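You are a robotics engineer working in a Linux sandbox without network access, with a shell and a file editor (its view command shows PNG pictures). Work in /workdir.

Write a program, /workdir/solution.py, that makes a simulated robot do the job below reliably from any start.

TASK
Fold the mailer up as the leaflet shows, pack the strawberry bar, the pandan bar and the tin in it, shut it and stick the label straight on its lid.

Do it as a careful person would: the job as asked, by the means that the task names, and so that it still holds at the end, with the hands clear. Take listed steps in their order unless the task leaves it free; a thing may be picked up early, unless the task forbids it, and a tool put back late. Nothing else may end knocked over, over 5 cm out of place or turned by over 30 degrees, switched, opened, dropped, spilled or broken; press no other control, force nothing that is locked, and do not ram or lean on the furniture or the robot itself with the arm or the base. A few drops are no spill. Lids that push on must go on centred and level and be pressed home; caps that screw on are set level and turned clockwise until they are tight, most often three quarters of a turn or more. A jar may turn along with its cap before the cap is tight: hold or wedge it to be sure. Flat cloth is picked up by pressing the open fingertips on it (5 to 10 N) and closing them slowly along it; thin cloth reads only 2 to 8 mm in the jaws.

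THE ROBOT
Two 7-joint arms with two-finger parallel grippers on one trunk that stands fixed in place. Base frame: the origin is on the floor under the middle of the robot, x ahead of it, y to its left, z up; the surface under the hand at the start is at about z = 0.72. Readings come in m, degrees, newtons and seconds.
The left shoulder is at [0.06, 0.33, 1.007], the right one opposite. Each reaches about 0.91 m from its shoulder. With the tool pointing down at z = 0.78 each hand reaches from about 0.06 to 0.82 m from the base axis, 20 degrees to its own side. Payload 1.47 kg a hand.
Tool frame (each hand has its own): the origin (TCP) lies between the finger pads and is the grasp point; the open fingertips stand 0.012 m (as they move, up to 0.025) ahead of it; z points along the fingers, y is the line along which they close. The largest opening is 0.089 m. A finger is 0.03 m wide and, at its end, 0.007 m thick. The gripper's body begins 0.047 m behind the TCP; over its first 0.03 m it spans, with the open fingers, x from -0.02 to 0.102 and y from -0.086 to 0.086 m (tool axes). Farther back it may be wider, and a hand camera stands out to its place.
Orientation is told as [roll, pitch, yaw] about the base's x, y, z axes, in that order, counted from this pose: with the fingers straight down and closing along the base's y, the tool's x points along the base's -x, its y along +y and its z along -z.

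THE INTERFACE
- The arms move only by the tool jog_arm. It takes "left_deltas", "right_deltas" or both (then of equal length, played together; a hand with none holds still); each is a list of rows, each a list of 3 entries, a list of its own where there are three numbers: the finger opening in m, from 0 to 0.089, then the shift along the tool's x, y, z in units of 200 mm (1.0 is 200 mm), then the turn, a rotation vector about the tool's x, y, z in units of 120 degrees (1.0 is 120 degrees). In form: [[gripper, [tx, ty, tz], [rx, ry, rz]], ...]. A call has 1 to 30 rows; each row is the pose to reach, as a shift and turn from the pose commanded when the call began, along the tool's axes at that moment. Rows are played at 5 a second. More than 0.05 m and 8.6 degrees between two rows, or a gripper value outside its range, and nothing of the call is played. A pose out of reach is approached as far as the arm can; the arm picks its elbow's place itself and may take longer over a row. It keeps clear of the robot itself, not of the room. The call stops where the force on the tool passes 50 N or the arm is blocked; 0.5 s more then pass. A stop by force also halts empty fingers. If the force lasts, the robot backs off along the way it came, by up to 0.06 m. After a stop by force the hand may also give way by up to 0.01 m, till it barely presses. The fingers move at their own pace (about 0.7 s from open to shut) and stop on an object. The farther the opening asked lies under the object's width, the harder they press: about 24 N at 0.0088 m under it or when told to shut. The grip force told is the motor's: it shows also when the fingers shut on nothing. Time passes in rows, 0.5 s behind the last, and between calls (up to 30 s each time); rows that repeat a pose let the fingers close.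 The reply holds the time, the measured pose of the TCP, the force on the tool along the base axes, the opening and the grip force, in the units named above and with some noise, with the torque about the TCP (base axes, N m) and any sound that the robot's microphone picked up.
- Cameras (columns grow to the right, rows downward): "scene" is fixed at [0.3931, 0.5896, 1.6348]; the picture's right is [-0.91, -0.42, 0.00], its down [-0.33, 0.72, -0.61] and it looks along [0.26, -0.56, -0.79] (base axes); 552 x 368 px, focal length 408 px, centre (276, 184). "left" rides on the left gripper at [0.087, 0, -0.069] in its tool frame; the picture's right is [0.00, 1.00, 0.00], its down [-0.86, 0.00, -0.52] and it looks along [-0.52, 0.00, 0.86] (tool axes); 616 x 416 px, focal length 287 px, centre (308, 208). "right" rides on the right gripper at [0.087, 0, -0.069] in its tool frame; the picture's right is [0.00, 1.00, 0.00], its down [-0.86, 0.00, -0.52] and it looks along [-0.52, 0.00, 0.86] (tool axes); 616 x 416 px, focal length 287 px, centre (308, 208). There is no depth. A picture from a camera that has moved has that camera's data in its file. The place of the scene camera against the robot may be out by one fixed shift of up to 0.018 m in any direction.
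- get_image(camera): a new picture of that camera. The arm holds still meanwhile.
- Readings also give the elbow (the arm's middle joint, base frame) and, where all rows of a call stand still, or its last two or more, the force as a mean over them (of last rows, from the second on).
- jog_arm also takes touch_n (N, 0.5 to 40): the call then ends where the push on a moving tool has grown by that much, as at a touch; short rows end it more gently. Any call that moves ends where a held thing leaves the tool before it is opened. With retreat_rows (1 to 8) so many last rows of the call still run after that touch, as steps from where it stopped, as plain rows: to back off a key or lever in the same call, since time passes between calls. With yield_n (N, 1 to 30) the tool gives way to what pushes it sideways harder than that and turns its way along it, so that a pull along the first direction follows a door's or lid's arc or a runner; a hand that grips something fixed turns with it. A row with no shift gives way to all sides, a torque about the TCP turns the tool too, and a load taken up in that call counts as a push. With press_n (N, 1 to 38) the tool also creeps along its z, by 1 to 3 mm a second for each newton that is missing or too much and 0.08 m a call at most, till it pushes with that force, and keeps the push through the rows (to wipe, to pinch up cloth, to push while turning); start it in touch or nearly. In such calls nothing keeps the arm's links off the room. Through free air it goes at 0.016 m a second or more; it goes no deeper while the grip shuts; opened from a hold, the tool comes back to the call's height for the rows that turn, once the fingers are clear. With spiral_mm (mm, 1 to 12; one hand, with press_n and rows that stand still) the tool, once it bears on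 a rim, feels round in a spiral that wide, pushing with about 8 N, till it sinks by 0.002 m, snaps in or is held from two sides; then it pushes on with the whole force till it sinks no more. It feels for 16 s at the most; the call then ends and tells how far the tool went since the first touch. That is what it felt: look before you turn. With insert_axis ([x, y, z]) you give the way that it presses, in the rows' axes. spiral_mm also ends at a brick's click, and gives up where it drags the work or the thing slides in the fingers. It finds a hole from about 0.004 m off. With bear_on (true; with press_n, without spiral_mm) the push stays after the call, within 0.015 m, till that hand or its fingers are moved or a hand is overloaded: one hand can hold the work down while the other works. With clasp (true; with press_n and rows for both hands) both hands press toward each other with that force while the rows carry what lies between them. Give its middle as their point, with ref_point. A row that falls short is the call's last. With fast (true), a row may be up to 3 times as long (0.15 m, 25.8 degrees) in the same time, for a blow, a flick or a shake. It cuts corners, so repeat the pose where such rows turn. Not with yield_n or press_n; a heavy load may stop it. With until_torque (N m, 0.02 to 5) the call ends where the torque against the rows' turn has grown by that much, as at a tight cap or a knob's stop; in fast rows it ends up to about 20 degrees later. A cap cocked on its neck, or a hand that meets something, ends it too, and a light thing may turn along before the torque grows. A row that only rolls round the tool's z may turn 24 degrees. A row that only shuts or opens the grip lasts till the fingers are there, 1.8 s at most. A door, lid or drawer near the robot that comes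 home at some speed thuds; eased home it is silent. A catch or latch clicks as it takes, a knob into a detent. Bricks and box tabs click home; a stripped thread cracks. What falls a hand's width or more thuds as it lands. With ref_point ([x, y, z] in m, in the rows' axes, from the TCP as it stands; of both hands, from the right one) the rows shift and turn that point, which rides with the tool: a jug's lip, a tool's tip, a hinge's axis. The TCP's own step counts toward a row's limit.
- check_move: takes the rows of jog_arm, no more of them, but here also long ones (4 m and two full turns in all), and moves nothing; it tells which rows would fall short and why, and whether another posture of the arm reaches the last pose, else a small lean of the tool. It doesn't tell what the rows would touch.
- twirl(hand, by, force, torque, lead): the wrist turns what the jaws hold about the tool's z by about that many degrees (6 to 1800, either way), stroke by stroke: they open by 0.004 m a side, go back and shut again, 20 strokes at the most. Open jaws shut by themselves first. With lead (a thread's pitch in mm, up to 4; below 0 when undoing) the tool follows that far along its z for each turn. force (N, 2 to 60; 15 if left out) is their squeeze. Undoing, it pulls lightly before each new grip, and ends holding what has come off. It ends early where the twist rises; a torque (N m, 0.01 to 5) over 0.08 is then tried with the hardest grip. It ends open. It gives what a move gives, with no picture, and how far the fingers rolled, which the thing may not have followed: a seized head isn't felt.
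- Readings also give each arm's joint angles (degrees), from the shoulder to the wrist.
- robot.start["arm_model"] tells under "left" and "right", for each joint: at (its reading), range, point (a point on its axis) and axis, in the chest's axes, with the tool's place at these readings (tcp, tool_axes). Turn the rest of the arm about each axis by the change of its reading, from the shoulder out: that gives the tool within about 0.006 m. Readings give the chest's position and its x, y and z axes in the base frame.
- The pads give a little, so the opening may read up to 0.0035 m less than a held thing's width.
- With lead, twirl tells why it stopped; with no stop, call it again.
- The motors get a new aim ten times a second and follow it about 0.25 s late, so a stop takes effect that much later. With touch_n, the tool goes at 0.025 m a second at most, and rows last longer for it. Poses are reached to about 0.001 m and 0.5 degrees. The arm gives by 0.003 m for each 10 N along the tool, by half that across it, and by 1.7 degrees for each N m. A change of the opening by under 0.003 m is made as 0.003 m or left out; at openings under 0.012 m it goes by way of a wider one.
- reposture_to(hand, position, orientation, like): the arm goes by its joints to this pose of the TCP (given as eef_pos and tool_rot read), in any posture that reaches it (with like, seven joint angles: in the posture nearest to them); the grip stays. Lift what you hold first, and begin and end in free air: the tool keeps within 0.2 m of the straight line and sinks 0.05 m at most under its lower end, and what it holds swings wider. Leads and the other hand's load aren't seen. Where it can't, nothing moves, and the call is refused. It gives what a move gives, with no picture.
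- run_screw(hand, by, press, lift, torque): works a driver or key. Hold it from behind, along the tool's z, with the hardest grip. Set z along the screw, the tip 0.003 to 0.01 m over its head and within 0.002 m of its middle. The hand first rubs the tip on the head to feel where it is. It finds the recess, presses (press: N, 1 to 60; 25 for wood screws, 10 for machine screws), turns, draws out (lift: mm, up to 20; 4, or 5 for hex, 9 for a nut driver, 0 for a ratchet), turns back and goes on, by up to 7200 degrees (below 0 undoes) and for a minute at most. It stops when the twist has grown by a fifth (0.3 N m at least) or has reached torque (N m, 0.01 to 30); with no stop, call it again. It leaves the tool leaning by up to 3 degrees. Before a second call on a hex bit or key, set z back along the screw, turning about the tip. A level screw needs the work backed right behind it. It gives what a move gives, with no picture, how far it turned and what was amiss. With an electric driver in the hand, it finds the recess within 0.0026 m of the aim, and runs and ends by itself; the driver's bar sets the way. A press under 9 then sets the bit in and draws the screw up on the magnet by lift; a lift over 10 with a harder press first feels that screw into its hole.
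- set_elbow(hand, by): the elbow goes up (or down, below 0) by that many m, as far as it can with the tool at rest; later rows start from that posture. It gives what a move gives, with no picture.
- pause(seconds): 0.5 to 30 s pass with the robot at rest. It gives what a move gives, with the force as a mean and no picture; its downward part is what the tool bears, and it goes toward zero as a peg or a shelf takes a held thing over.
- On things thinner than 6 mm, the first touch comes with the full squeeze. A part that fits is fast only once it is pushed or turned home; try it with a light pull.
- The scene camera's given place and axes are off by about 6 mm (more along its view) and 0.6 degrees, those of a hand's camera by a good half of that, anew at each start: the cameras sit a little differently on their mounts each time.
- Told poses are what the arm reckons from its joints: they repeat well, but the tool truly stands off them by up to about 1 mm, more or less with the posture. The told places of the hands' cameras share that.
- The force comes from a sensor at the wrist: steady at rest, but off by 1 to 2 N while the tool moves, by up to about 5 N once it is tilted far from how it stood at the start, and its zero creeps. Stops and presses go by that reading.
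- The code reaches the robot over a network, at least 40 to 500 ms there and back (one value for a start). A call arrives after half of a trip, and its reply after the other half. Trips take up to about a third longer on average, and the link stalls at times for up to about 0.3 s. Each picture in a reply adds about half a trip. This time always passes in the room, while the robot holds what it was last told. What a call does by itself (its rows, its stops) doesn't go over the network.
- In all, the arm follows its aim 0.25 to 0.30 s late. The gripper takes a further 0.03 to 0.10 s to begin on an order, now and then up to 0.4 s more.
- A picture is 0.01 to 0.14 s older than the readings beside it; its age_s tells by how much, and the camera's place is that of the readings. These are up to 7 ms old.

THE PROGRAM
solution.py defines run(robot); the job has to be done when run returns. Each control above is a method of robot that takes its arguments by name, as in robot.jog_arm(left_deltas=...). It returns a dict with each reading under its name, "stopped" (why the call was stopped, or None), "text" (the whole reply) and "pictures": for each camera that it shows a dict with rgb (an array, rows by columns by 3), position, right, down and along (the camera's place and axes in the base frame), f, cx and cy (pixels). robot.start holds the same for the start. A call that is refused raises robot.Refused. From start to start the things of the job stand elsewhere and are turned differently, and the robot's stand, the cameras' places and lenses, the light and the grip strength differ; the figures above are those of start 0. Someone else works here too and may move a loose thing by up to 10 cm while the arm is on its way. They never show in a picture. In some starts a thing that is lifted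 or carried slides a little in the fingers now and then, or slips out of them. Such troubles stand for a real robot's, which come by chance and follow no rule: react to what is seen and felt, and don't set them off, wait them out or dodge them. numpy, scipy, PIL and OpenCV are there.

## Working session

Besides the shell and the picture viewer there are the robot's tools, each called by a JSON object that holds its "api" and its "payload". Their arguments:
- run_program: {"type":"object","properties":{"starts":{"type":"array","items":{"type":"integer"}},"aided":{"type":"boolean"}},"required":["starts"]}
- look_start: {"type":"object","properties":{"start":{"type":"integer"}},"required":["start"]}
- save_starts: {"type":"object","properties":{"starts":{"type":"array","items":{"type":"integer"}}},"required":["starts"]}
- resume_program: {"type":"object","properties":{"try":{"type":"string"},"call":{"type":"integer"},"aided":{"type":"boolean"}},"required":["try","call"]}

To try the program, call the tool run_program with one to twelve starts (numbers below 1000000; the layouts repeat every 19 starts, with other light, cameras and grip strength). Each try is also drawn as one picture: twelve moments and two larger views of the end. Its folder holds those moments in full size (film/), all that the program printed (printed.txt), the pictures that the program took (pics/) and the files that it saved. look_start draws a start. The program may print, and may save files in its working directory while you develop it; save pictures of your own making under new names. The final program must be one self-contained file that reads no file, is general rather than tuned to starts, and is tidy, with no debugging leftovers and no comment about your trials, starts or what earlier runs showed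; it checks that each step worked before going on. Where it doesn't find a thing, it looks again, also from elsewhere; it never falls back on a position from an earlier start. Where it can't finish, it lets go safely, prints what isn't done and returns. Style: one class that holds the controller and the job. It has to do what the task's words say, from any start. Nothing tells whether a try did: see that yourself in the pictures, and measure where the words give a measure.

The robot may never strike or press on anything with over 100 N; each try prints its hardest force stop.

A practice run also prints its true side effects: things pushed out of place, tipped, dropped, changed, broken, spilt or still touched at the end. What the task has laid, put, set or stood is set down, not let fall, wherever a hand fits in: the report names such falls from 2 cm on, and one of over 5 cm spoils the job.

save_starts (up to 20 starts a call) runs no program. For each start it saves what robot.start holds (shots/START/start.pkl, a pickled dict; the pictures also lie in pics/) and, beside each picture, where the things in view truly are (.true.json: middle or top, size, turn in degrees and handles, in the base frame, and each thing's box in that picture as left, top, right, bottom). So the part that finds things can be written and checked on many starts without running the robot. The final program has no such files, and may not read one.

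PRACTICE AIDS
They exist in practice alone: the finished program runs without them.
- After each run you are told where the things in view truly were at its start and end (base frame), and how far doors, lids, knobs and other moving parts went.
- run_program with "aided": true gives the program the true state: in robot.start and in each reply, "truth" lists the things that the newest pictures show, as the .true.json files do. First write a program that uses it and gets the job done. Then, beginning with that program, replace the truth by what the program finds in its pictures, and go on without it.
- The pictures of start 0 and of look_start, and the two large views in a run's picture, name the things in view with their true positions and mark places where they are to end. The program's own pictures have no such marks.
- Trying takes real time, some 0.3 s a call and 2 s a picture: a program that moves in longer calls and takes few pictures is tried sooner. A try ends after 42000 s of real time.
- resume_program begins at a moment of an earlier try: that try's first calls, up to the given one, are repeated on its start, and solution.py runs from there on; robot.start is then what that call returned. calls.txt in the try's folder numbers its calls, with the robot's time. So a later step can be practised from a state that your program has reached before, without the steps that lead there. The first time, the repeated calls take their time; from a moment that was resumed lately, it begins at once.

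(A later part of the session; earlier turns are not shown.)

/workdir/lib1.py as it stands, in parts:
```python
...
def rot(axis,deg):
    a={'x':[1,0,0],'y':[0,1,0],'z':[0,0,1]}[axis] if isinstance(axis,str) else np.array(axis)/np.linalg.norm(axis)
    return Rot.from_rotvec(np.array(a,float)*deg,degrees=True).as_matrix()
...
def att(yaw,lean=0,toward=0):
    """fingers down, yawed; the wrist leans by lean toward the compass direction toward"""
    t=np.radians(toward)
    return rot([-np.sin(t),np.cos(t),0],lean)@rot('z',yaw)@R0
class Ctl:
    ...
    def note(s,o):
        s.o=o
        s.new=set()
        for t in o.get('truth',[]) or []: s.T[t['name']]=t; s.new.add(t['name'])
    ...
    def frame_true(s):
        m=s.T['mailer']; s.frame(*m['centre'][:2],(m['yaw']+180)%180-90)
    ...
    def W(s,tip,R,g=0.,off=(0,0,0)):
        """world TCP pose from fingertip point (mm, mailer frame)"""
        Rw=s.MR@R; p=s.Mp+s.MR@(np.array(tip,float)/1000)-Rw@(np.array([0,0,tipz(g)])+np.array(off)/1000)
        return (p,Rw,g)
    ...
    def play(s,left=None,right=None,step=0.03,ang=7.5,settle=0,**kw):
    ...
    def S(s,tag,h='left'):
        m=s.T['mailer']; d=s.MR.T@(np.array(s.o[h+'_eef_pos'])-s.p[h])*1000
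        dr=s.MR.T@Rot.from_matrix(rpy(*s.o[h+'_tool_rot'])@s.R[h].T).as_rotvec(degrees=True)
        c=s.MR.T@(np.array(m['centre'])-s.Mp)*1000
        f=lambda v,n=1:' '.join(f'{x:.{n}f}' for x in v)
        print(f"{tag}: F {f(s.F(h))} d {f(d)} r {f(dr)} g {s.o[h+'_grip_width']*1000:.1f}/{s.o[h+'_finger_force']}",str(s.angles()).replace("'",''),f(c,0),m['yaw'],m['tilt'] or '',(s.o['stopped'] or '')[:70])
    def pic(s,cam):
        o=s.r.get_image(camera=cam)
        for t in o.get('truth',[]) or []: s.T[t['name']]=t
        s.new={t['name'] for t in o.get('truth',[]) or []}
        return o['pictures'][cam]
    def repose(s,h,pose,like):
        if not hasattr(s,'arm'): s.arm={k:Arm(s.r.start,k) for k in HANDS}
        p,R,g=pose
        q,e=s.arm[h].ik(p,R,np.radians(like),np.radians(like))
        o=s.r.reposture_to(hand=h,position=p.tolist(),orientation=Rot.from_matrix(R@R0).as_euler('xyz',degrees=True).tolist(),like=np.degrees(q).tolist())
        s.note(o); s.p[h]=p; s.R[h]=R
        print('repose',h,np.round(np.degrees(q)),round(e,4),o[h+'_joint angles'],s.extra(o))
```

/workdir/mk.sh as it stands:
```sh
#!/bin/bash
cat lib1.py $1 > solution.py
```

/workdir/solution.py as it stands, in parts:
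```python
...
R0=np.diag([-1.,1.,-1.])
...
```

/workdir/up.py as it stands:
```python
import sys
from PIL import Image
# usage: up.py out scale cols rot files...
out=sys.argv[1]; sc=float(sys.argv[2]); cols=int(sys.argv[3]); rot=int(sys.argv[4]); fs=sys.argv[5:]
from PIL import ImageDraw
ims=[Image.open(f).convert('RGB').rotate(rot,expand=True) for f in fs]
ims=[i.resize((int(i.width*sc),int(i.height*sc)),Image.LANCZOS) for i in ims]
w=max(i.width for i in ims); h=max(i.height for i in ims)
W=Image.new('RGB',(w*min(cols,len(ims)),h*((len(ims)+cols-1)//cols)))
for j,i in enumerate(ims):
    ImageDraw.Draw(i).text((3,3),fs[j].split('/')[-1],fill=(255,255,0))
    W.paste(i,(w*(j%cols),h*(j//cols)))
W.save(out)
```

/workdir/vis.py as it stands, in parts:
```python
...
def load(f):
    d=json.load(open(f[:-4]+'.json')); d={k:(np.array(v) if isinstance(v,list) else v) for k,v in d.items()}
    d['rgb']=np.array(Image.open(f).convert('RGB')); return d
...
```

View /workdir/v/a.png

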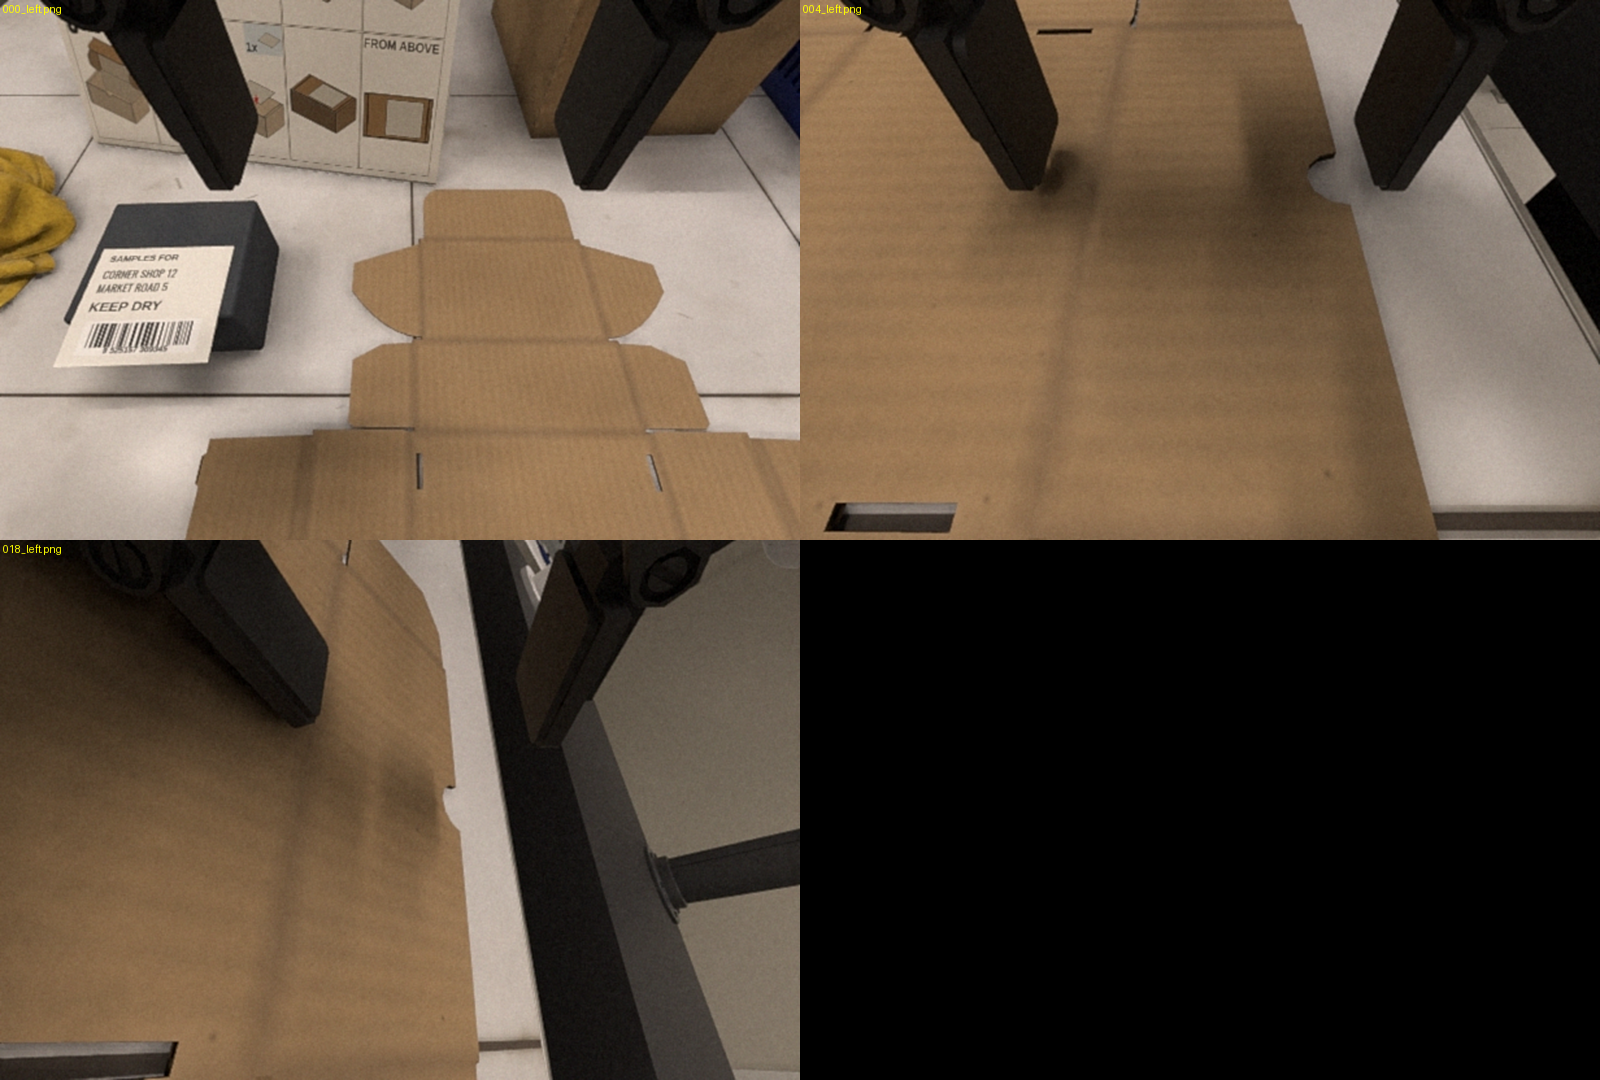

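```bash
cd /workdir && cat > e3.py <<'E'
def run(robot):
    c=Ctl(robot); c.frame_true(); S=c.S
    Rr=att(180,25,0); G=0.03
    def Rl(yaw,pitch,roll): return rot('z',yaw)@rot('y',-pitch)@rot('x',-roll)@att(270)
    A=(-14,-15,0); B=(14,-15,0); yA=18; yB=yA+28
    c.repose('left',c.W([-140,140,200],Rl(6,6,0),G,A),[0,0,0,110,0,70,90])
    c.repose('right',c.W([90,-100,150],Rr,0.07),[30,0,-30,110,0,70,0])
    c.play(right=[c.W([28,25,25],Rr,0.07)],left=[c.W([-137,yA,15],Rl(6,7,0),G,A)])
    c.play(right=[c.W([28,25,-4],Rr,0.07)],left=[c.W([-137,yA,0.5],Rl(6,7,0),G,A)],step=0.004,settle=2); S('hold','right'); S('down')
    c.pic('left'); c.pic('right')
    c.play(left=[c.W([-127,yA,0.5],Rl(6,7,0),G,A)],step=0.003); S('push')
    roll=14; zA=1.5+28*np.sin(np.radians(roll))
    c.play(left=[c.W([-126.5,yA,zA],Rl(6,7,roll),G,A)],step=0.005,ang=4); S('roll')
    c.play(left=[c.W([-126.5,yA,zA],Rl(0,7,roll),G,A),c.W([-130.5,yA,zA],Rl(-8,7,roll),G,A)],step=0.005,ang=3); S('yaw')
    def P(a,r,dz=6,l=roll,yw=-8,pt=7): 
        e=np.array([-56.4-r*np.cos(np.radians(a)),yB,r*np.sin(np.radians(a))])
        return c.W(e,Rl(yw,pt,l),G,(14,-15,-dz))
    c.play(left=[P(a,r) for a,r in ((12,71),(20,71),(30,72))],step=0.008); S('30')
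    c.play(left=[P(40,73,7,7,-4,14),P(50,74,8,0,0,20)],step=0.008); S('50')
    def Q(a,r=66): 
        a=np.radians(a); return c.W([-56.4-r*np.cos(a)-1.5*np.sin(a),yB,1.5+r*np.sin(a)-1.5*np.cos(a)],Rl(0,20,0),G,B)
    c.play(left=[P(a,74,8,0,0,20) for a in (60,70)],step=0.008); S('70')
    lo=70
    for hi in (90,120,150,176):
        c.play(left=[Q(a) for a in np.linspace(lo,hi,int((hi-lo)/10)+1)],step=0.012,settle=1); S(f'{hi}')
        lo=int(hi*0.55-12)
        c.play(left=[Q(a) for a in np.linspace(hi,(hi+lo)/2,4)],step=0.012,settle=1); S('   half')
        c.play(left=[Q(a) if a>=70 else P(a,74,8,0,0,20) for a in np.linspace((hi+lo)/2,lo,4)],step=0.012,settle=1); S('   rest')
        c.play(left=[Q(a) if a>=70 else P(a,74,8,0,0,20) for a in np.linspace(lo,max(lo,70),4)],step=0.012); lo=max(lo,70)
    c.note(robot.pause(seconds=20)); S('end')
    c.pic('right'); c.pic('scene')
E
./mk.sh e3.py
```

```text
(no output)
```

{"api": "run_program", "payload": {"starts": [8], "aided": true}}

```text
start 8: the program ran to its end; ended at 76 s after 31 calls; force stops 5, the hardest at 71 N; side effects: mailer is still touched; picture: runs/021_start8/film.png
truly, at the start (base frame, m): mailer middle [0.415, 0.062, 0.721], turned -90.0 degrees; strawberry bar middle [0.591, -0.286, 0.735], turned 170.0 degrees; mailer inside top [0.419, 0.062, 0.723], turned -90.0 degrees; pandan bar middle [0.58, -0.359, 0.735], turned 173.0 degrees; tin middle [0.479, -0.305, 0.738], turned 172.0 degrees; label middle [0.549, 0.342, 0.795], turned -88.0 degrees; mailer left back ear middle [0.508, 0.177, 0.721], turned to 0.0 degrees (shut 90.0, open 0.0); mailer left lid wing middle [0.601, 0.171, 0.721], turned to 0.0 degrees (shut 90.0, open 0.0); mailer back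 wall middle [0.509, 0.061, 0.721], turned to -0.0 degrees (shut 90.0, open 0.0); mailer left outer wall middle [0.415, 0.193, 0.721], turned to -0.0 degrees (shut 90.0, open 0.0); mailer left wall top middle [0.416, 0.234, 0.721], turned to 0.0 degrees (shut 90.0, open 0.0); mailer lid middle [0.601, 0.061, 0.721], turned to -0.0 degrees (shut 90.0, open 0.0); label feeder middle [0.586, 0.343, 0.757], turned -88.0 degrees; mailer left inner wall middle [0.416, 0.274, 0.721], turned to 0.0 degrees (shut 90.0, open 0.0); mailer left front ear middle [0.323, 0.178, 0.721], turned to -0.0 degrees (shut 90.0, open 0.0); mailer tuck flap middle [0.69, 0.06, 0.721], turned to -0.0 degrees (shut 90.0, open 0.0)
truly, at the end (base frame, m): mailer middle [0.423, 0.061, 0.721], turned -91.0 degrees; strawberry bar middle [0.591, -0.286, 0.735], turned 170.0 degrees; mailer inside top [0.427, 0.061, 0.723], turned -91.0 degrees; pandan bar middle [0.58, -0.359, 0.735], turned 173.0 degrees; tin middle [0.479, -0.305, 0.738], turned 172.0 degrees; label middle [0.549, 0.342, 0.795], turned -88.0 degrees; mailer back wall middle [0.518, 0.06, 0.722], turned to 0.0 degrees (shut 90.0, open 0.0); mailer front wall middle [0.33, 0.063, 0.722], turned to 0.4 degrees (shut 90.0, open 0.0); mailer left back ear middle [0.517, 0.175, 0.722], turned to 0.0 degrees (shut 90.0, open 0.0); mailer left outer wall middle [0.425, 0.192, 0.722], turned to 0.0 degrees (shut 90.0, open 0.0); mailer left front ear middle [0.332, 0.178, 0.722], turned to 0.0 degrees (shut 90.0, open 0.0); mailer right back ear middle [0.515, -0.055, 0.722], turned to 0.0 degrees (shut 90.0, open 0.0); mailer lid middle [0.61, 0.059, 0.722], turned to -0.0 degrees (shut 90.0, open 0.0); mailer right outer wall middle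 [0.422, -0.07, 0.721], turned to -0.0 degrees (shut 90.0, open 0.0); mailer left wall top middle [0.426, 0.233, 0.722], turned to -0.0 degrees (shut 90.0, open 0.0); mailer left lid wing middle [0.611, 0.169, 0.722], turned to 0.0 degrees (shut 90.0, open 0.0)
truly, parts that move: mailer left back ear turns from 90 (shut) to 0 (open) degrees: 0 at the start, 0 to 0 on the way, 0 at the end; mailer left lid wing turns from 90 (shut) to 0 (open) degrees: 0 at the start, 0 to 0 on the way, 0 at the end; mailer back wall turns from 90 (shut) to 0 (open) degrees: -0 at the start, -0 to -0 on the way, 0 at the end; mailer left outer wall turns from 90 (shut) to 0 (open) degrees: -0 at the start, -0 to -0 on the way, 0 at the end; mailer left wall top turns from 90 (shut) to 0 (open) degrees: 0 at the start, 0 to 0 on the way, -0 at the end; mailer lid turns from 90 (shut) to 0 (open) degrees: -0 at the start, -0 to -0 on the way, -0 at the end; mailer left inner wall turns from 90 (shut) to 0 (open) degrees: 0 at the start, 0 to 0 on the way, 0 at the end; mailer left front ear turns from 90 (shut) to 0 (open) degrees: -0 at the start, -0 to -0 on the way, 0 at the end
at its end (1 is at the shoulder); short by 0.006 m and 2.0 degrees)', 'stops so far: 2, the hardest at 71 N']
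120: F -0.1 0.5 -0.1 d 0.8 1.4 -0.8 r 0.0 -0.1 0.5 g 29.7/0.2 {} 1 1 1 -90.0  
   half: F 0.0 0.6 0.0 d 0.5 0.3 -0.5 r 0.1 -0.2 0.4 g 29.7/0.1 {} 1 1 1 -90.0  
   rest: F 0.2 0.6 -0.1 d 7.4 0.8 4.7 r 0.3 0.4 0.4 g 29.7/0.1 {} 1 1 1 -90.0  
!! off left 24.6 3.4 None ['stops so far: 2, the hardest at 71 N']
150: F -30.3 0.4 34.6 d 0.0 0.0 0.0 r 0.0 0.0 0.0 g 29.9/1.8 {} 5 -2 1 -90.0  
!! off left 44.4 4.0 stopped in row 2 (left hand): the force on the tool passed its limit at 56 N (the readings are from after the stop) (hand on the other arm); the commanded pose is now the measured one ['stops so far: 3, the hardest at 71 N', 'stopped in row 2 (left hand): the force on the tool passed its limit at 56 N (the readings are from after the stop) (hand on the other arm); the commanded pose is now the measured one']
   half: F -2.0 -0.1 -1.5 d 0.0 0.0 0.0 r 0.0 0.0 0.0 g 29.7/0.0 {} 5 -2 1 -90.0  stopped in row 2 (left hand): the force on the tool passed its limit a
   rest: F 0.1 0.6 -0.1 d 0.5 0.8 2.3 r -0.2 1.1 0.3 g 29.7/0.0 {} 6 -2 1 -91.0  
!! off left 31.8 4.9 stopped in row 21 (left hand): the force on the tool passed its limit at 66 N (the readings are from after the stop) (hand on the other arm); the commanded pose is now the measured one ['stops so far: 4, the hardest at 71 N', 'stopped in row 21 (left hand): the force on the tool passed its limit at 66 N (the readings are from after the stop) (hand on the other arm); the commanded pose is now the measured one']
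176: F -3.2 3.0 4.2 d 0.0 0.0 0.0 r 0.0 0.0 0.0 g 34.3/1.2 {} 8 -1 1 -91.0  stopped in row 21 (left hand): the force on the tool passed its limit 
!! off left 38.0 4.1 stopped in row 4 (left hand): the force on the tool passed its limit at 60 N (the readings are from after the stop) (hand on the other arm); the commanded pose is now the measured one ['stops so far: 5, the hardest at 71 N', 'stopped in row 4 (left hand): the force on the tool passed its limit at 60 N (the readings are from after the stop) (hand on the other arm); the commanded pose is now the measured one']
   half: F -1.2 1.6 -0.3 d 0.0 0.0 0.0 r 0.0 0.0 0.0 g 35.2/0.1 {} 8 -1 1 -91.0  stopped in row 4 (left hand): the force on the tool passed its limit a
   rest: F 0.1 0.6 -0.2 d -0.3 -0.5 -0.3 r -0.2 0.4 -0.3 g 29.9/0.0 {} 8 -1 1 -91.0  
end: F 0.2 0.6 -0.1 d -0.0 -0.6 -0.2 r -0.2 0.4 -0.3 g 29.9/0.0 {} 8 -1 1 -91.0
```

```bash
cd /workdir && cut -c1-330 runs/021_start8/printed.txt | head -18
```

```text
repose left [ 12. -52.  15. 161.  10.  65. 114.] 0.0 [10.7, -52.4, 16.8, 160.9, 11.2, 65.3, 113.6] []
repose right [ 38.  37. -14.  78.  19.  89.  20.] 0.0 [37.2, 36.8, -13.6, 78.4, 18.3, 89.0, 20.6] []
!! off right 12.2 0.5 None []
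hold: F -7.8 -4.6 23.3 d 0.0 0.0 0.0 r 0.0 0.0 0.0 g 72.8/7.7 {} 0 0 1 -90.0  
down: F 0.0 0.4 0.2 d -0.7 -0.2 0.3 r -0.0 0.1 0.2 g 29.9/0.0 {} 0 0 1 -90.0  
push: F -6.1 0.6 5.7 d -3.1 -0.3 -0.0 r 0.0 0.6 -0.2 g 31.2/2.7 {} 0 0 1 -90.0  
!! off left 6.6 7.0 stopped in row 4 (left hand): the force on the tool passed its limit at 71 N (the readings are from after the stop); the commanded pose is now the measured one ['stops so far: 1, the hardest at 71 N', 'stopped in row 4 (left hand): the force on the tool passed its limit at 71 N (the readings are from after th
roll: F -8.1 7.0 29.7 d 0.0 0.0 0.0 r 0.0 0.0 0.0 g 34.8/5.4 {} 1 0 1 -90.0  stopped in row 4 (left hand): the force on the tool passed its limit a
!! off left 6.1 12.0 stopped in row 4 (left hand): the force on the tool passed its limit at 54 N (the readings are from after the stop); the commanded pose is now the measured one ['stops so far: 2, the hardest at 71 N', 'stopped in row 4 (left hand): the force on the tool passed its limit at 54 N (the readings are from after t
yaw: F -4.7 5.7 21.4 d 0.0 0.0 0.0 r 0.0 0.0 0.0 g 43.1/8.9 {} 1 0 1 -90.0  stopped in row 4 (left hand): the force on the tool passed its limit a
30: F -0.2 0.5 -0.1 d -0.9 0.7 1.3 r -0.4 -0.3 0.0 g 29.7/0.1 {} 1 1 1 -90.0  
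50: F -0.1 0.6 -0.1 d -2.8 1.5 -0.2 r -1.9 1.5 -1.4 g 29.7/0.1 {} 1 1 1 -90.0  
70: F -0.1 0.7 0.2 d -2.3 1.6 -0.7 r -1.9 1.5 -1.5 g 29.7/0.1 {} 1 1 1 -90.0  
90: F -0.1 0.8 0.0 d -1.4 0.9 -1.4 r -1.9 1.5 -1.5 g 29.7/0.1 {} 1 1 1 -90.0  
   half: F -0.2 0.6 -0.1 d -2.1 1.4 0.3 r -1.9 1.4 -1.5 g 29.7/0.1 {} 1 1 1 -90.0  
!! off left 12.1 3.4 None ['left hand out of reach, approached as far as the arm can: row 4 (row 4: joint 3, 7 at its end (1 is at the shoulder); short by 0.013 m and 0.0 degrees)', 'stops so far: 2, the hardest at 71 N']
   rest: F 0.1 0.6 0.1 d 0.0 0.0 0.0 r 0.0 0.0 0.0 g 29.7/0.1 {} 1 1 1 -90.0  
!! off left 31.8 3.4 None ['left hand out of reach, approached as far as the arm can: row 1 (row 1: joint 3, 7 at its end (1 is at the shoulder); short by 0.006 m and 2.0 degrees)', 'stops so far: 2, the hardest at 71 N']
```

```bash
cd /workdir && python3 - <<'E'
import pickle,numpy as np
s=pickle.load(open('shots/8/start.pkl','rb'))
for h in ('left','right'):
    m=s['arm_model'][h]
    print(h,m['at']);print(m['range'])
    if h=='left':
        for p,a in zip(m['point'],m['axis']): print(np.round(p,4),np.round(a,3))
        print(m['tcp'])
E
python3 up.py v/a.png 1.0 2 0 runs/021_start8/film/02*.png runs/021_start8/film/03*.png runs/021_start8/film/10*.png runs/021_start8/film/11*.png
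```

```text
left [11.58, 2.58, 8.98, 112.82, -0.35, 64.64, -159.23]
[[-175.0, 175.0], [-116.0, 118.0], [-175.0, 175.0], [-3.0, 181.0], [-175.0, 175.0], [-95.0, 178.0], [-175.0, 175.0]]
[0.06 0.33 0.  ] [ 0.  0. -1.]
[0.06 0.33 0.  ] [0.201 0.98  0.   ]
[0.0729 0.3273 0.2927] [-0.044  0.009 -0.999]
[0.122  0.3089 0.2904] [ 0.351  0.936 -0.007]
[0.4427 0.1881 0.2136] [-0.845  0.32   0.428]
[0.4427 0.1881 0.2136] [ 0.354  0.936 -0.002]
[0.5137 0.1611 0.1166] [0.001 0.001 1.   ]
[0.5136, 0.161, -0.0332]
right [81.48, -30.43, -47.71, 120.12, -22.28, 82.05, -138.7]
[[-175.0, 175.0], [-116.0, 118.0], [-175.0, 175.0], [-3.0, 181.0], [-175.0, 175.0], [-95.0, 178.0], [-175.0, 175.0]]
```

View /workdir/v/a.png

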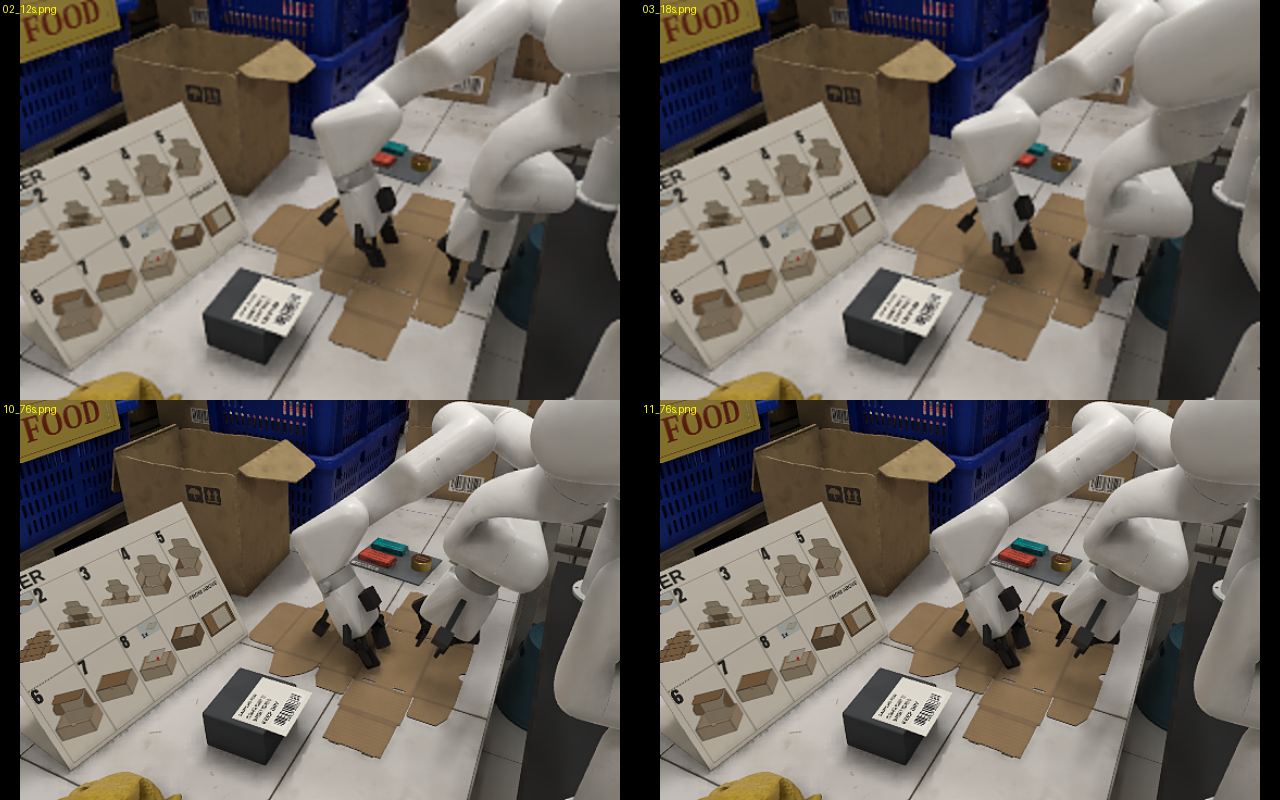

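```bash
cd /workdir && cat > lib2.py <<'E'
import numpy as np, cv2, pickle
from scipy.spatial.transform import Rotation as Rot
np.set_printoptions(suppress=True)
HANDS=('left','right'); R0=np.diag([-1.,1.,-1.]); FLIP=np.diag([-1.,-1.,1.])
def rot(axis,deg):
    a=np.eye(3)['xyz'.index(axis)] if isinstance(axis,str) else np.array(axis,float)/np.linalg.norm(axis)
    t=np.radians(deg); K=np.array([[0,-a[2],a[1]],[a[2],0,-a[0]],[-a[1],a[0],0]])
    return np.eye(3)+np.sin(t)*K+(1-np.cos(t))*K@K
def rpy(r,p,y): return Rot.from_euler('xyz',[r,p,y],degrees=True).as_matrix()@R0
def tipz(g): return -29.9+np.sqrt(55.**2-(g/2-9)**2)
def att(yaw,lean=0,toward=0):
    t=np.radians(toward)
    return rot([-np.sin(t),np.cos(t),0],lean)@rot('z',yaw)@R0
def sin(a): return np.sin(np.radians(a))
def cos(a): return np.cos(np.radians(a))
def pose(pt,R,g=0.,off=(0,0,0)):
    """pose (TCP mm, R, g mm) whose fingertip-centre point, shifted by off in tool axes, lies at pt"""
    return (np.array(pt,float)-R@(np.array(off,float)+[0,0,tipz(g)]),R,g)
def moved(P,Q,t=(0,0,0),flip=False):
    return (Q@P[0]+np.array(t,float),Q@P[1]@(FLIP if flip else np.eye(3)),P[2])
class Arm:
    def __init__(s,start,h):
        m=start['arm_model'][h]; c=np.array(start['chest position'])
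        s.at=np.radians(m['at']); s.lim=np.radians(m['range']); s.pt=np.array(m['point'])+c
        s.ax=np.array(m['axis']); s.ax/=np.linalg.norm(s.ax,axis=1)[:,None]
        s.tcp=np.array(m['tcp'])+c; s.R=Rot.from_matrix(np.array(m['tool_axes']).T).as_matrix()
        s.K=np.array([[[0,-a[2],a[1]],[a[2],0,-a[0]],[-a[1],a[0],0]] for a in s.ax]); s.K2=s.K@s.K
    def fk(s,q):
        d=(q-s.at)[:,None,None]; Q=np.eye(3)+np.sin(d)*s.K+(1-np.cos(d))*s.K2
        R=np.eye(3); t=np.zeros(3); P=np.empty((7,3));A=np.empty((7,3))
        for i in range(7):
            P[i]=R@s.pt[i]+t; A[i]=R@s.ax[i]; R=R@Q[i]; t=P[i]-R@s.pt[i]
        return R@s.tcp+t,R@s.R,P,A
    def ik(s,p,R,q,rest=None,n=40):
        q=np.array(q,float)
        for _ in range(n):
            x,Q,P,A=s.fk(q)
            e=np.r_[p-x,0.3*cv2.Rodrigues(R@Q.T)[0][:,0]]
            J=np.vstack([np.cross(A,x-P).T,0.3*A.T])
            Ji=J.T@np.linalg.inv(J@J.T+1e-4*np.eye(6)); d=Ji@e
            if rest is not None:
                z=0.3*(rest-q)*[0,0,1,0,.3,0,0]; d+=z-Ji@(J@z)
            m=np.abs(d).max()
            q=np.clip(q+d*min(1,0.3/max(m,1e-9)),s.lim[:,0]+0.02,s.lim[:,1]-0.02)
            if m<2e-3: break
        return q,np.linalg.norm(e)
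class Ctl:
    def __init__(s,robot):
        s.r=robot; s.o=robot.start
        s.p={};s.R={};s.g={}; s.log=[]
        for h in HANDS:
            s.sync(h); s.g[h]=min(89,robot.start[h+'_grip_width']*1000+0.3)
        s.T={}; s.new=set(); s.note(robot.start)
        s.MR=np.eye(3); s.Mp=np.zeros(3)
        s.arm={k:Arm(robot.start,k) for k in HANDS} if 'arm_model' in robot.start else pickle.load(open('/workdir/arms.pkl','rb'))
    def note(s,o):
        s.o=o
        if o.get('truth'):
            s.new=set()
            for t in o['truth']: s.T[t['name']]=t; s.new.add(t['name'])
        s.log.append({k:v for k,v in o.items() if k not in('pictures','arm_model')})
        s.log[-1]['cmd']={h:(s.p[h],s.R[h],s.g[h]) for h in HANDS}
    def save(s): pickle.dump(s.log,open('log.pkl','wb'))
    def frame(s,x,y,yaw): s.MR=rot('z',yaw); s.Mp=np.array([x,y,0.72])
    def frame_true(s):
        m=s.T['mailer']; s.frame(*m['centre'][:2],(m['yaw']+180)%180-90)
    def sync(s,h):
        s.p[h]=np.array(s.o[h+'_eef_pos']); s.R[h]=rpy(*s.o[h+'_tool_rot'])
    def W(s,P): return (s.Mp+s.MR@P[0]/1000,s.MR@P[1],P[2])
    def now(s,h): return (s.MR.T@(s.p[h]-s.Mp)*1000,s.MR.T@s.R[h],s.g[h])
    def F(s,h): return s.MR.T@np.array(s.o[h+'_contact_force'])
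    def dev(s,h): return s.MR.T@(np.array(s.o[h+'_eef_pos'])-s.p[h])*1000
    def rows(s,W,step,ang):
        n=max(len(w) for w in W.values())
        for w in W.values(): w+= [w[-1]]*(n-len(w))
        cur={h:(s.p[h],s.R[h],s.g[h]) for h in W}; rows={h:[] for h in W}
        for i in range(n):
            k=1
            for h in W:
                p,R,g=W[h][i]
                k=max(k,np.ceil(np.linalg.norm(p-cur[h][0])*1000/step-1e-6),np.ceil(Rot.from_matrix(cur[h][1].T@R).magnitude()*57.3/ang-1e-3))
            for h in W:
                p,R,g=W[h][i]; w=Rot.from_matrix(cur[h][1].T@R).as_rotvec()
                for j in range(1,int(k)+1):
                    rows[h].append((cur[h][0]+(p-cur[h][0])*j/k,cur[h][1]@Rot.from_rotvec(w*j/k).as_matrix(),g))
                cur[h]=W[h][i]
        return rows
    def play(s,left=None,right=None,step=30,ang=7.5,settle=0,**kw):
        W={h:[s.W(P) for P in w] for h,w in (('left',left),('right',right)) if w}
        rows=s.rows(W,step,ang)
        for h in W: rows[h]+=[rows[h][-1]]*settle
        N=len(next(iter(rows.values()))); per=int(np.ceil(N/np.ceil(N/22)))
        for a in range(0,N,per):
            args={}
            for h in W:
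                args[h+'_deltas']=[[float(g)/1000,(s.R[h].T@(p-s.p[h])/0.2).tolist(),(Rot.from_matrix(s.R[h].T@R).as_rotvec(degrees=True)/120).tolist()] for p,R,g in rows[h][a:a+per]]
            o=s.r.jog_arm(**args,**kw)
            for h in W: s.p[h],s.R[h],s.g[h]=rows[h][a:a+per][-1]
            s.note(o)
            short='out of reach' in o['text'] or 'would meet' in o['text']
            if o['stopped'] or short or 'press_n' in kw:
                if not('touch_n' in kw or 'press_n' in kw) or short: print('!!',s.extra(o)[-1][:230])
                for h in W: s.sync(h)
                if 'press_n' not in kw or o['stopped']: return False
        return True
    def extra(s,o):
        return [l for l in o['text'].split('\n') if not l.startswith(('left_','right_','chest','time_s','stops so')) and 'joints allow' not in l]
    def angles(s):
        return ' '.join(f"{n[7:].replace(' wall','').replace('left ','L').replace('right ','R').replace(' ','')}={s.T[n]['now']:.0f}" for n in sorted(s.new) if 'now' in s.T[n] and abs(s.T[n]['now'])>0.6)
    def S(s,tag,h='right'):
        m=s.T['mailer']; d=s.dev(h)
        c=s.MR.T@(np.array(m['centre'])-s.Mp)*1000
        f=lambda v,n=1:' '.join(f'{x:.{n}f}' for x in v)
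        print(f"{tag}: F {f(s.F(h))} d {f(d)} g {s.o[h+'_grip_width']*1000:.1f}/{s.o[h+'_finger_force']:.0f} |",s.angles(),'|',*([f(c,0),m['yaw'],m['tilt'] or ''] if 'mailer' in s.new else []))
    def pic(s,cam):
        o=s.r.get_image(camera=cam)
        if o.get('truth'):
            for t in o['truth']: s.T[t['name']]=t
            s.new={t['name'] for t in o['truth']}
        return o['pictures'][cam]
    def postures(s,h,path):
        """start postures from which the path can be followed, best first"""
        A=s.arm[h]; Ws=[s.W(P) for P in path]; out=[]
        p=Ws[0][0]; az=np.degrees(np.arctan2(p[1]-A.pt[0][1],p[0]-A.pt[0][0]))*A.ax[0][2]
        for j5,j6 in ((0,70),(90,70),(-90,70)):
          for j7 in (-120,0,120):
            q=np.radians([az,10,0,100,j5,j6,j7]); rest=np.radians([az,10,0,100,j5,j6,j7]); qs=[]; err=0
            for p,R,g in Ws:
                q,e=A.ik(p,R,q,rest if not qs else None); qs.append(q); err=max(err,e)
                if err>0.003: break
            if err>0.003: continue
            qs=np.array(qs); margin=np.degrees(np.minimum(qs-A.lim[:,0],A.lim[:,1]-qs)).min()
            jump=np.degrees(np.abs(np.diff(qs,axis=0)).max()) if len(qs)>1 else 0
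            out.append((min(margin,35)-0.05*np.degrees(abs(qs[:,4]).mean()+abs(qs[:,2]).mean()),margin,jump,qs))
        return sorted(out,key=lambda t:-t[0])
    def repose(s,h,path):
        b=s.postures(h,path)
        if not b: print('no posture',h); return False
        p,R,g=s.W(path[0]); q=np.degrees(b[0][3][0])
        o=s.r.reposture_to(hand=h,position=p.tolist(),orientation=Rot.from_matrix(R@R0).as_euler('xyz',degrees=True).tolist(),like=q.tolist())
        s.p[h]=p; s.R[h]=R; s.note(o)
        print('repose',h,np.round(q).astype(int),'margin',round(b[0][1]),*s.extra(o)); return True
def up(P,dz): return (P[0]+[0,0,dz],P[1],P[2])
E
cat > mk.sh <<'E'
#!/bin/bash
cat lib2.py "$@" > solution.py
E
cat > e3.py <<'E'
def run(robot):
    c=Ctl(robot); c.frame_true(); S=c.S
    try: go(c,S,robot)
    finally: c.save()
def go(c,S,robot):
    Rr=att(180,25,0); G=30
    def Rl(yaw,pitch,roll): return rot('z',yaw)@rot('y',-pitch)@rot('x',-roll)@att(270)
    A=(-14,-15,0); B=(14,-15,0); yA=-48; yB=yA+28; roll=14
    def P(a,r,dz=6,l=roll,yw=-8,pt=7): return pose([-56.4-r*cos(a),yB,r*sin(a)],Rl(yw,pt,l),G,(14,-15,-dz))
    def Q(a,r=66): return pose([-56.4-r*cos(a)-1.5*sin(a),yB,1.5+r*sin(a)-1.5*cos(a)],Rl(0,25,0),G,B)
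    p0=pose([-137,yA,0.5],Rl(6,7,0),G,A); h0=pose([30,-25,-4],Rr,70)
    c.repose('right',[up(p0,150),p0,P(20,71),Q(90),Q(170)])
    c.repose('left',[up(moved(h0,np.eye(3),[40,100,0]),150),h0])
    c.play(left=[up(h0,30)],right=[up(p0,15)])
    c.play(left=[h0],right=[p0],step=4,settle=2); S('hold','left'); S('down')
    c.pic('left'); c.pic('right')
    c.play(right=[pose([-127,yA,0.5],Rl(6,7,0),G,A)],step=3); S('push')
    zA=1.5+28*sin(roll)
    c.play(right=[pose([-126.5,yA,zA],Rl(6,7,roll),G,A)],step=5,ang=4); S('roll')
    c.play(right=[pose([-126.5,yA,zA],Rl(0,7,roll),G,A),pose([-130.5,yA,zA],Rl(-8,7,roll),G,A)],step=5,ang=3); S('yaw')
    c.play(right=[P(a,r) for a,r in ((12,71),(20,71),(30,72))],step=8); S('30')
    c.play(right=[P(40,73,7,7,-4,16),P(50,74,8,0,0,25)],step=8); S('50')
    c.play(right=[P(a,74,8,0,0,25) for a in (60,70)],step=8); S('70')
    if c.T['mailer front wall']['now']<40: return
    lo=70
    for hi in (90,120,150,176):
        c.play(right=[Q(a) for a in np.linspace(lo,hi,int((hi-lo)/10)+1)],step=12,settle=1); S(f'{hi}')
        lo=int(hi*0.55-12)
        c.play(right=[Q(a) for a in np.linspace(hi,(hi+lo)/2,4)],step=12,settle=1); S('   half')
        c.play(right=[Q(a) if a>=65 else P(a,74,8,0,0,25) for a in np.linspace((hi+lo)/2,lo,4)],step=12,settle=1); S('   rest')
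        c.play(right=[Q(a) if a>=65 else P(a,74,8,0,0,25) for a in np.linspace(lo,max(lo,70),4)],step=12); lo=max(lo,70)
    c.note(robot.pause(seconds=20)); S('end')
    c.pic('right'); c.pic('scene')
E
./mk.sh e3.py; python3 - <<'E'
import pickle
exec(open('/workdir/lib2.py').read())
s=pickle.load(open('shots/8/start.pkl','rb'))
print([k for k in s])
E
```

```text
['stopped', 'text', 'time_s', 'left_eef_pos', 'left_tool_rot', 'left_contact_force', 'left_wrist_torque', 'left_grip_width', 'left_finger_force', 'left_joint angles', 'left_elbow', 'right_eef_pos', 'right_tool_rot', 'right_contact_force', 'right_wrist_torque', 'right_grip_width', 'right_finger_force', 'right_joint angles', 'right_elbow', 'chest position', 'chest axes', 'pictures', 'arm_model']
```

{"api": "run_program", "payload": {"starts": [8], "aided": true}}

```text
start 8: the program ran to its end; ended at 21 s after 12 calls; force stops 0; side effects: mailer is still touched; picture: runs/022_start8/film.png
truly, at the start (base frame, m): mailer middle [0.415, 0.062, 0.721], turned -90.0 degrees; strawberry bar middle [0.591, -0.286, 0.735], turned 170.0 degrees; mailer inside top [0.419, 0.062, 0.723], turned -90.0 degrees; pandan bar middle [0.58, -0.359, 0.735], turned 173.0 degrees; tin middle [0.479, -0.305, 0.738], turned 172.0 degrees; label middle [0.549, 0.342, 0.795], turned -88.0 degrees; mailer left back ear middle [0.508, 0.177, 0.721], turned to 0.0 degrees (shut 90.0, open 0.0); mailer left lid wing middle [0.601, 0.171, 0.721], turned to 0.0 degrees (shut 90.0, open 0.0); mailer back wall middle [0.509, 0.061, 0.721], turned to -0.0 degrees (shut 90.0, open 0.0); mailer left outer wall middle [0.415, 0.193, 0.721], turned to -0.0 degrees (shut 90.0, open 0.0); mailer left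 wall top middle [0.416, 0.234, 0.721], turned to 0.0 degrees (shut 90.0, open 0.0); mailer lid middle [0.601, 0.061, 0.721], turned to -0.0 degrees (shut 90.0, open 0.0); label feeder middle [0.586, 0.343, 0.757], turned -88.0 degrees; mailer left inner wall middle [0.416, 0.274, 0.721], turned to 0.0 degrees (shut 90.0, open 0.0); mailer left front ear middle [0.323, 0.178, 0.721], turned to -0.0 degrees (shut 90.0, open 0.0); mailer tuck flap middle [0.69, 0.06, 0.721], turned to -0.0 degrees (shut 90.0, open 0.0)
truly, at the end (base frame, m): mailer middle [0.419, 0.06, 0.721], turned -90.0 degrees; strawberry bar middle [0.591, -0.286, 0.735], turned 170.0 degrees; mailer inside top [0.423, 0.06, 0.723], turned -90.0 degrees; pandan bar middle [0.58, -0.359, 0.735], turned 173.0 degrees; tin middle [0.479, -0.305, 0.738], turned 172.0 degrees; label middle [0.549, 0.342, 0.795], turned -88.0 degrees; mailer back wall middle [0.513, 0.06, 0.722], turned to 0.0 degrees (shut 90.0, open 0.0); mailer front wall middle [0.325, 0.061, 0.722], turned to 0.1 degrees (shut 90.0, open 0.0); mailer right back ear middle [0.511, -0.055, 0.722], turned to 0.0 degrees (shut 90.0, open 0.0); mailer right outer wall middle [0.418, -0.071, 0.722], turned to 0.0 degrees (shut 90.0, open 0.0); mailer right front ear middle [0.326, -0.054, 0.722], turned to 0.0 degrees (shut 90.0, open 0.0); mailer left back ear middle [0.512, 0.175, 0.722], turned to 0.0 degrees (shut 90.0, open 0.0); mailer lid middle [0.605, 0.06, 0.722], turned to -0.0 degrees (shut 90.0, open 0.0); mailer right wall top middle [0.418, -0.111, 0.722], turned to -0.0 degrees (shut 90.0, open 0.0); mailer left outer wall middle [0.419, 0.191, 0.722], turned to 0.0 degrees (shut 90.0, open 0.0); mailer right lid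 wing middle [0.604, -0.05, 0.722], turned to 0.0 degrees (shut 90.0, open 0.0)
truly, parts that move: mailer left back ear turns from 90 (shut) to 0 (open) degrees: 0 at the start, 0 to 0 on the way, 0 at the end; mailer left lid wing turns from 90 (shut) to 0 (open) degrees: 0 at the start, 0 to 0 on the way, 0 at the end; mailer back wall turns from 90 (shut) to 0 (open) degrees: -0 at the start, -0 to -0 on the way, 0 at the end; mailer left outer wall turns from 90 (shut) to 0 (open) degrees: -0 at the start, -0 to 0.1 on the way, 0 at the end; mailer left wall top turns from 90 (shut) to 0 (open) degrees: 0 at the start, 0 to 0 on the way, 0 at the end; mailer lid turns from 90 (shut) to 0 (open) degrees: -0 at the start, -0 to -0 on the way, -0 at the end; mailer left inner wall turns from 90 (shut) to 0 (open) degrees: 0 at the start, 0 to 0 on the way, 0 at the end; mailer left front ear turns from 90 (shut) to 0 (open) degrees: -0 at the start, -0 to -0 on the way, 0 at the end
repose right [ 59  -6   1 137  -8  45 -31] margin 39
repose left [20 25  0 97  8 82 17] margin 78
hold: F -9.6 3.0 25.8 d 0.1 -1.9 11.8 g 73.3/8 |  | 0 0 1 -90.0 
down: F 0.1 0.0 0.0 d -0.2 -0.7 0.4 g 29.7/0 |  | 0 0 1 -90.0 
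push: F -2.4 0.6 -0.1 d -1.2 0.0 0.2 g 30.4/1 |  | 3 -1 1 -90.0 
roll: F 0.0 0.3 -0.1 d -0.4 0.3 -0.4 g 29.7/0 | front=1 | 3 -1 1 -90.0 
yaw: F -3.0 1.1 -0.1 d -1.4 0.4 0.0 g 30.4/2 | front=1 | 3 -1 1 -90.0 
30: F -0.1 0.3 0.0 d -0.4 -0.1 0.5 g 29.7/0 |  | 4 -2 1 -90.0 
50: F 0.4 0.3 -0.3 d -1.0 0.0 0.2 g 29.7/0 |  | 4 -2 1 -90.0 
70: F 0.2 0.1 -0.2 d -0.4 -0.1 0.2 g 29.7/0 |  | 4 -2 1 -90.0
```

```bash
cd /workdir && cat >> lib2.py <<'E'
def shifted(P,d): return (P[0]+np.array(d,float),P[1],P[2])
def bear(c,h,P,want,n=3):
    """from light contact at P, shift the aim until the force on the tool is want"""
    want=np.array(want,float); u=c.MR.T@(c.W(P)[0]-c.arm[h].pt[0]); u[2]=0; u/=np.linalg.norm(u)
    d=-(np.array([0,0,.5])+0.25*u)*want[2]*0.8
    for i in range(n):
        c.play(**{h:[shifted(P,d)]},step=4,settle=1); c.S('  bear',h)
        e=want-c.F(h)
        if np.linalg.norm(e)<2.5: break
        d=d-0.45*e-0.25*u*e[2]-np.array([0,0,.25])*(u@e)
    return shifted(P,d)
E
python3 - <<'E'
s=open('/workdir/e3.py').read()
s=s.replace("h0=pose([30,-25,-4],Rr,70)","h0=pose([30,-25,8.5],Rr,70)")
s=s.replace("c.play(left=[h0],right=[p0],step=4,settle=2); S('hold','left'); S('down')","c.play(left=[h0],right=[p0],step=4); bear(c,'left',h0,[2,0,28],4)")
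open('/workdir/e3.py','w').write(s)
E
./mk.sh e3.py
```

```text
(no output)
```

{"api": "run_program", "payload": {"starts": [8], "aided": true}}

```text
start 8: the program ran to its end; ended at 24 s after 15 calls; force stops 0; side effects: mailer is still touched; picture: runs/023_start8/film.png
truly, at the start (base frame, m): mailer middle [0.415, 0.062, 0.721], turned -90.0 degrees; strawberry bar middle [0.591, -0.286, 0.735], turned 170.0 degrees; mailer inside top [0.419, 0.062, 0.723], turned -90.0 degrees; pandan bar middle [0.58, -0.359, 0.735], turned 173.0 degrees; tin middle [0.479, -0.305, 0.738], turned 172.0 degrees; label middle [0.549, 0.342, 0.795], turned -88.0 degrees; mailer left back ear middle [0.508, 0.177, 0.721], turned to 0.0 degrees (shut 90.0, open 0.0); mailer left lid wing middle [0.601, 0.171, 0.721], turned to 0.0 degrees (shut 90.0, open 0.0); mailer back wall middle [0.509, 0.061, 0.721], turned to -0.0 degrees (shut 90.0, open 0.0); mailer left outer wall middle [0.415, 0.193, 0.721], turned to -0.0 degrees (shut 90.0, open 0.0); mailer left wall top middle [0.416, 0.234, 0.721], turned to 0.0 degrees (shut 90.0, open 0.0); mailer lid middle [0.601, 0.061, 0.721], turned to -0.0 degrees (shut 90.0, open 0.0); label feeder middle [0.586, 0.343, 0.757], turned -88.0 degrees; mailer left inner wall middle [0.416, 0.274, 0.721], turned to 0.0 degrees (shut 90.0, open 0.0); mailer left front ear middle [0.323, 0.178, 0.721], turned to -0.0 degrees (shut 90.0, open 0.0); mailer tuck flap middle [0.69, 0.06, 0.721], turned to -0.0 degrees (shut 90.0, open 0.0)
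truly, at the end (base frame, m): mailer middle [0.415, 0.062, 0.721], turned -90.0 degrees; strawberry bar middle [0.591, -0.286, 0.735], turned 170.0 degrees; mailer inside top [0.419, 0.062, 0.723], turned -90.0 degrees; pandan bar middle [0.58, -0.359, 0.735], turned 173.0 degrees; tin middle [0.479, -0.305, 0.738], turned 172.0 degrees; label middle [0.549, 0.342, 0.795], turned -88.0 degrees; mailer back wall middle [0.509, 0.061, 0.721], turned to 0.0 degrees (shut 90.0, open 0.0); mailer front wall middle [0.321, 0.062, 0.722], turned to 0.2 degrees (shut 90.0, open 0.0); mailer right back ear middle [0.507, -0.054, 0.722], turned to 0.0 degrees (shut 90.0, open 0.0); mailer right outer wall middle [0.414, -0.069, 0.722], turned to 0.0 degrees (shut 90.0, open 0.0); mailer right front ear middle [0.322, -0.053, 0.722], turned to -0.0 degrees (shut 90.0, open 0.0); mailer left back ear middle [0.508, 0.177, 0.722], turned to 0.0 degrees (shut 90.0, open 0.0); mailer lid middle [0.601, 0.061, 0.722], turned to 0.0 degrees (shut 90.0, open 0.0); mailer right wall top middle [0.414, -0.11, 0.722], turned to -0.0 degrees (shut 90.0, open 0.0); mailer left outer wall middle [0.416, 0.193, 0.722], turned to 0.0 degrees (shut 90.0, open 0.0); mailer right lid wing middle [0.6, -0.049, 0.722], turned to 0.0 degrees (shut 90.0, open 0.0)
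truly, parts that move: mailer left back ear turns from 90 (shut) to 0 (open) degrees: 0 at the start, 0 to 0 on the way, 0 at the end; mailer left lid wing turns from 90 (shut) to 0 (open) degrees: 0 at the start, 0 to 0 on the way, 0 at the end; mailer back wall turns from 90 (shut) to 0 (open) degrees: -0 at the start, -0 to -0 on the way, 0 at the end; mailer left outer wall turns from 90 (shut) to 0 (open) degrees: -0 at the start, -0 to -0 on the way, 0 at the end; mailer left wall top turns from 90 (shut) to 0 (open) degrees: 0 at the start, 0 to 0 on the way, 0 at the end; mailer lid turns from 90 (shut) to 0 (open) degrees: -0 at the start, -0 to -0 on the way, 0 at the end; mailer left inner wall turns from 90 (shut) to 0 (open) degrees: 0 at the start, 0 to 0 on the way, 0 at the end; mailer left front ear turns from 90 (shut) to 0 (open) degrees: -0 at the start, -0 to -0 on the way, -0 at the end
repose right [ 59  -6   1 137  -8  45 -31] margin 39
repose left [20 24  0 96  8 84 17] margin 80
  bear: F -2.7 -0.5 20.2 d 3.7 -3.5 10.7 g 72.8/7 |  | 0 0 1 -90.0 
  bear: F -0.4 0.0 26.7 d 7.1 -3.7 14.2 g 73.9/11 |  | 0 0 1 -90.0 
  bear: F 0.9 0.2 26.7 d 8.4 -3.9 15.2 g 74.4/11 |  | 0 0 1 -90.0 
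push: F -5.9 -0.2 3.4 d -3.6 0.2 0.4 g 30.8/3 |  | 0 0 1 -90.0 
roll: F -4.1 -0.2 1.6 d -2.0 0.4 -0.2 g 30.4/2 |  | 0 0 1 -90.0 
yaw: F -7.3 -0.6 2.2 d -4.1 0.2 -0.2 g 31.2/4 |  | 0 0 1 -90.0 
30: F -0.1 0.2 0.0 d -0.2 -0.6 -0.3 g 29.7/0 |  | 0 0 1 -90.0 
50: F 0.2 0.1 -0.4 d -1.1 0.1 0.1 g 29.7/0 |  | 0 0 1 -90.0 
70: F 0.2 0.2 -0.3 d -0.3 -0.4 0.4 g 29.7/0 |  | 0 0 1 -90.0
```

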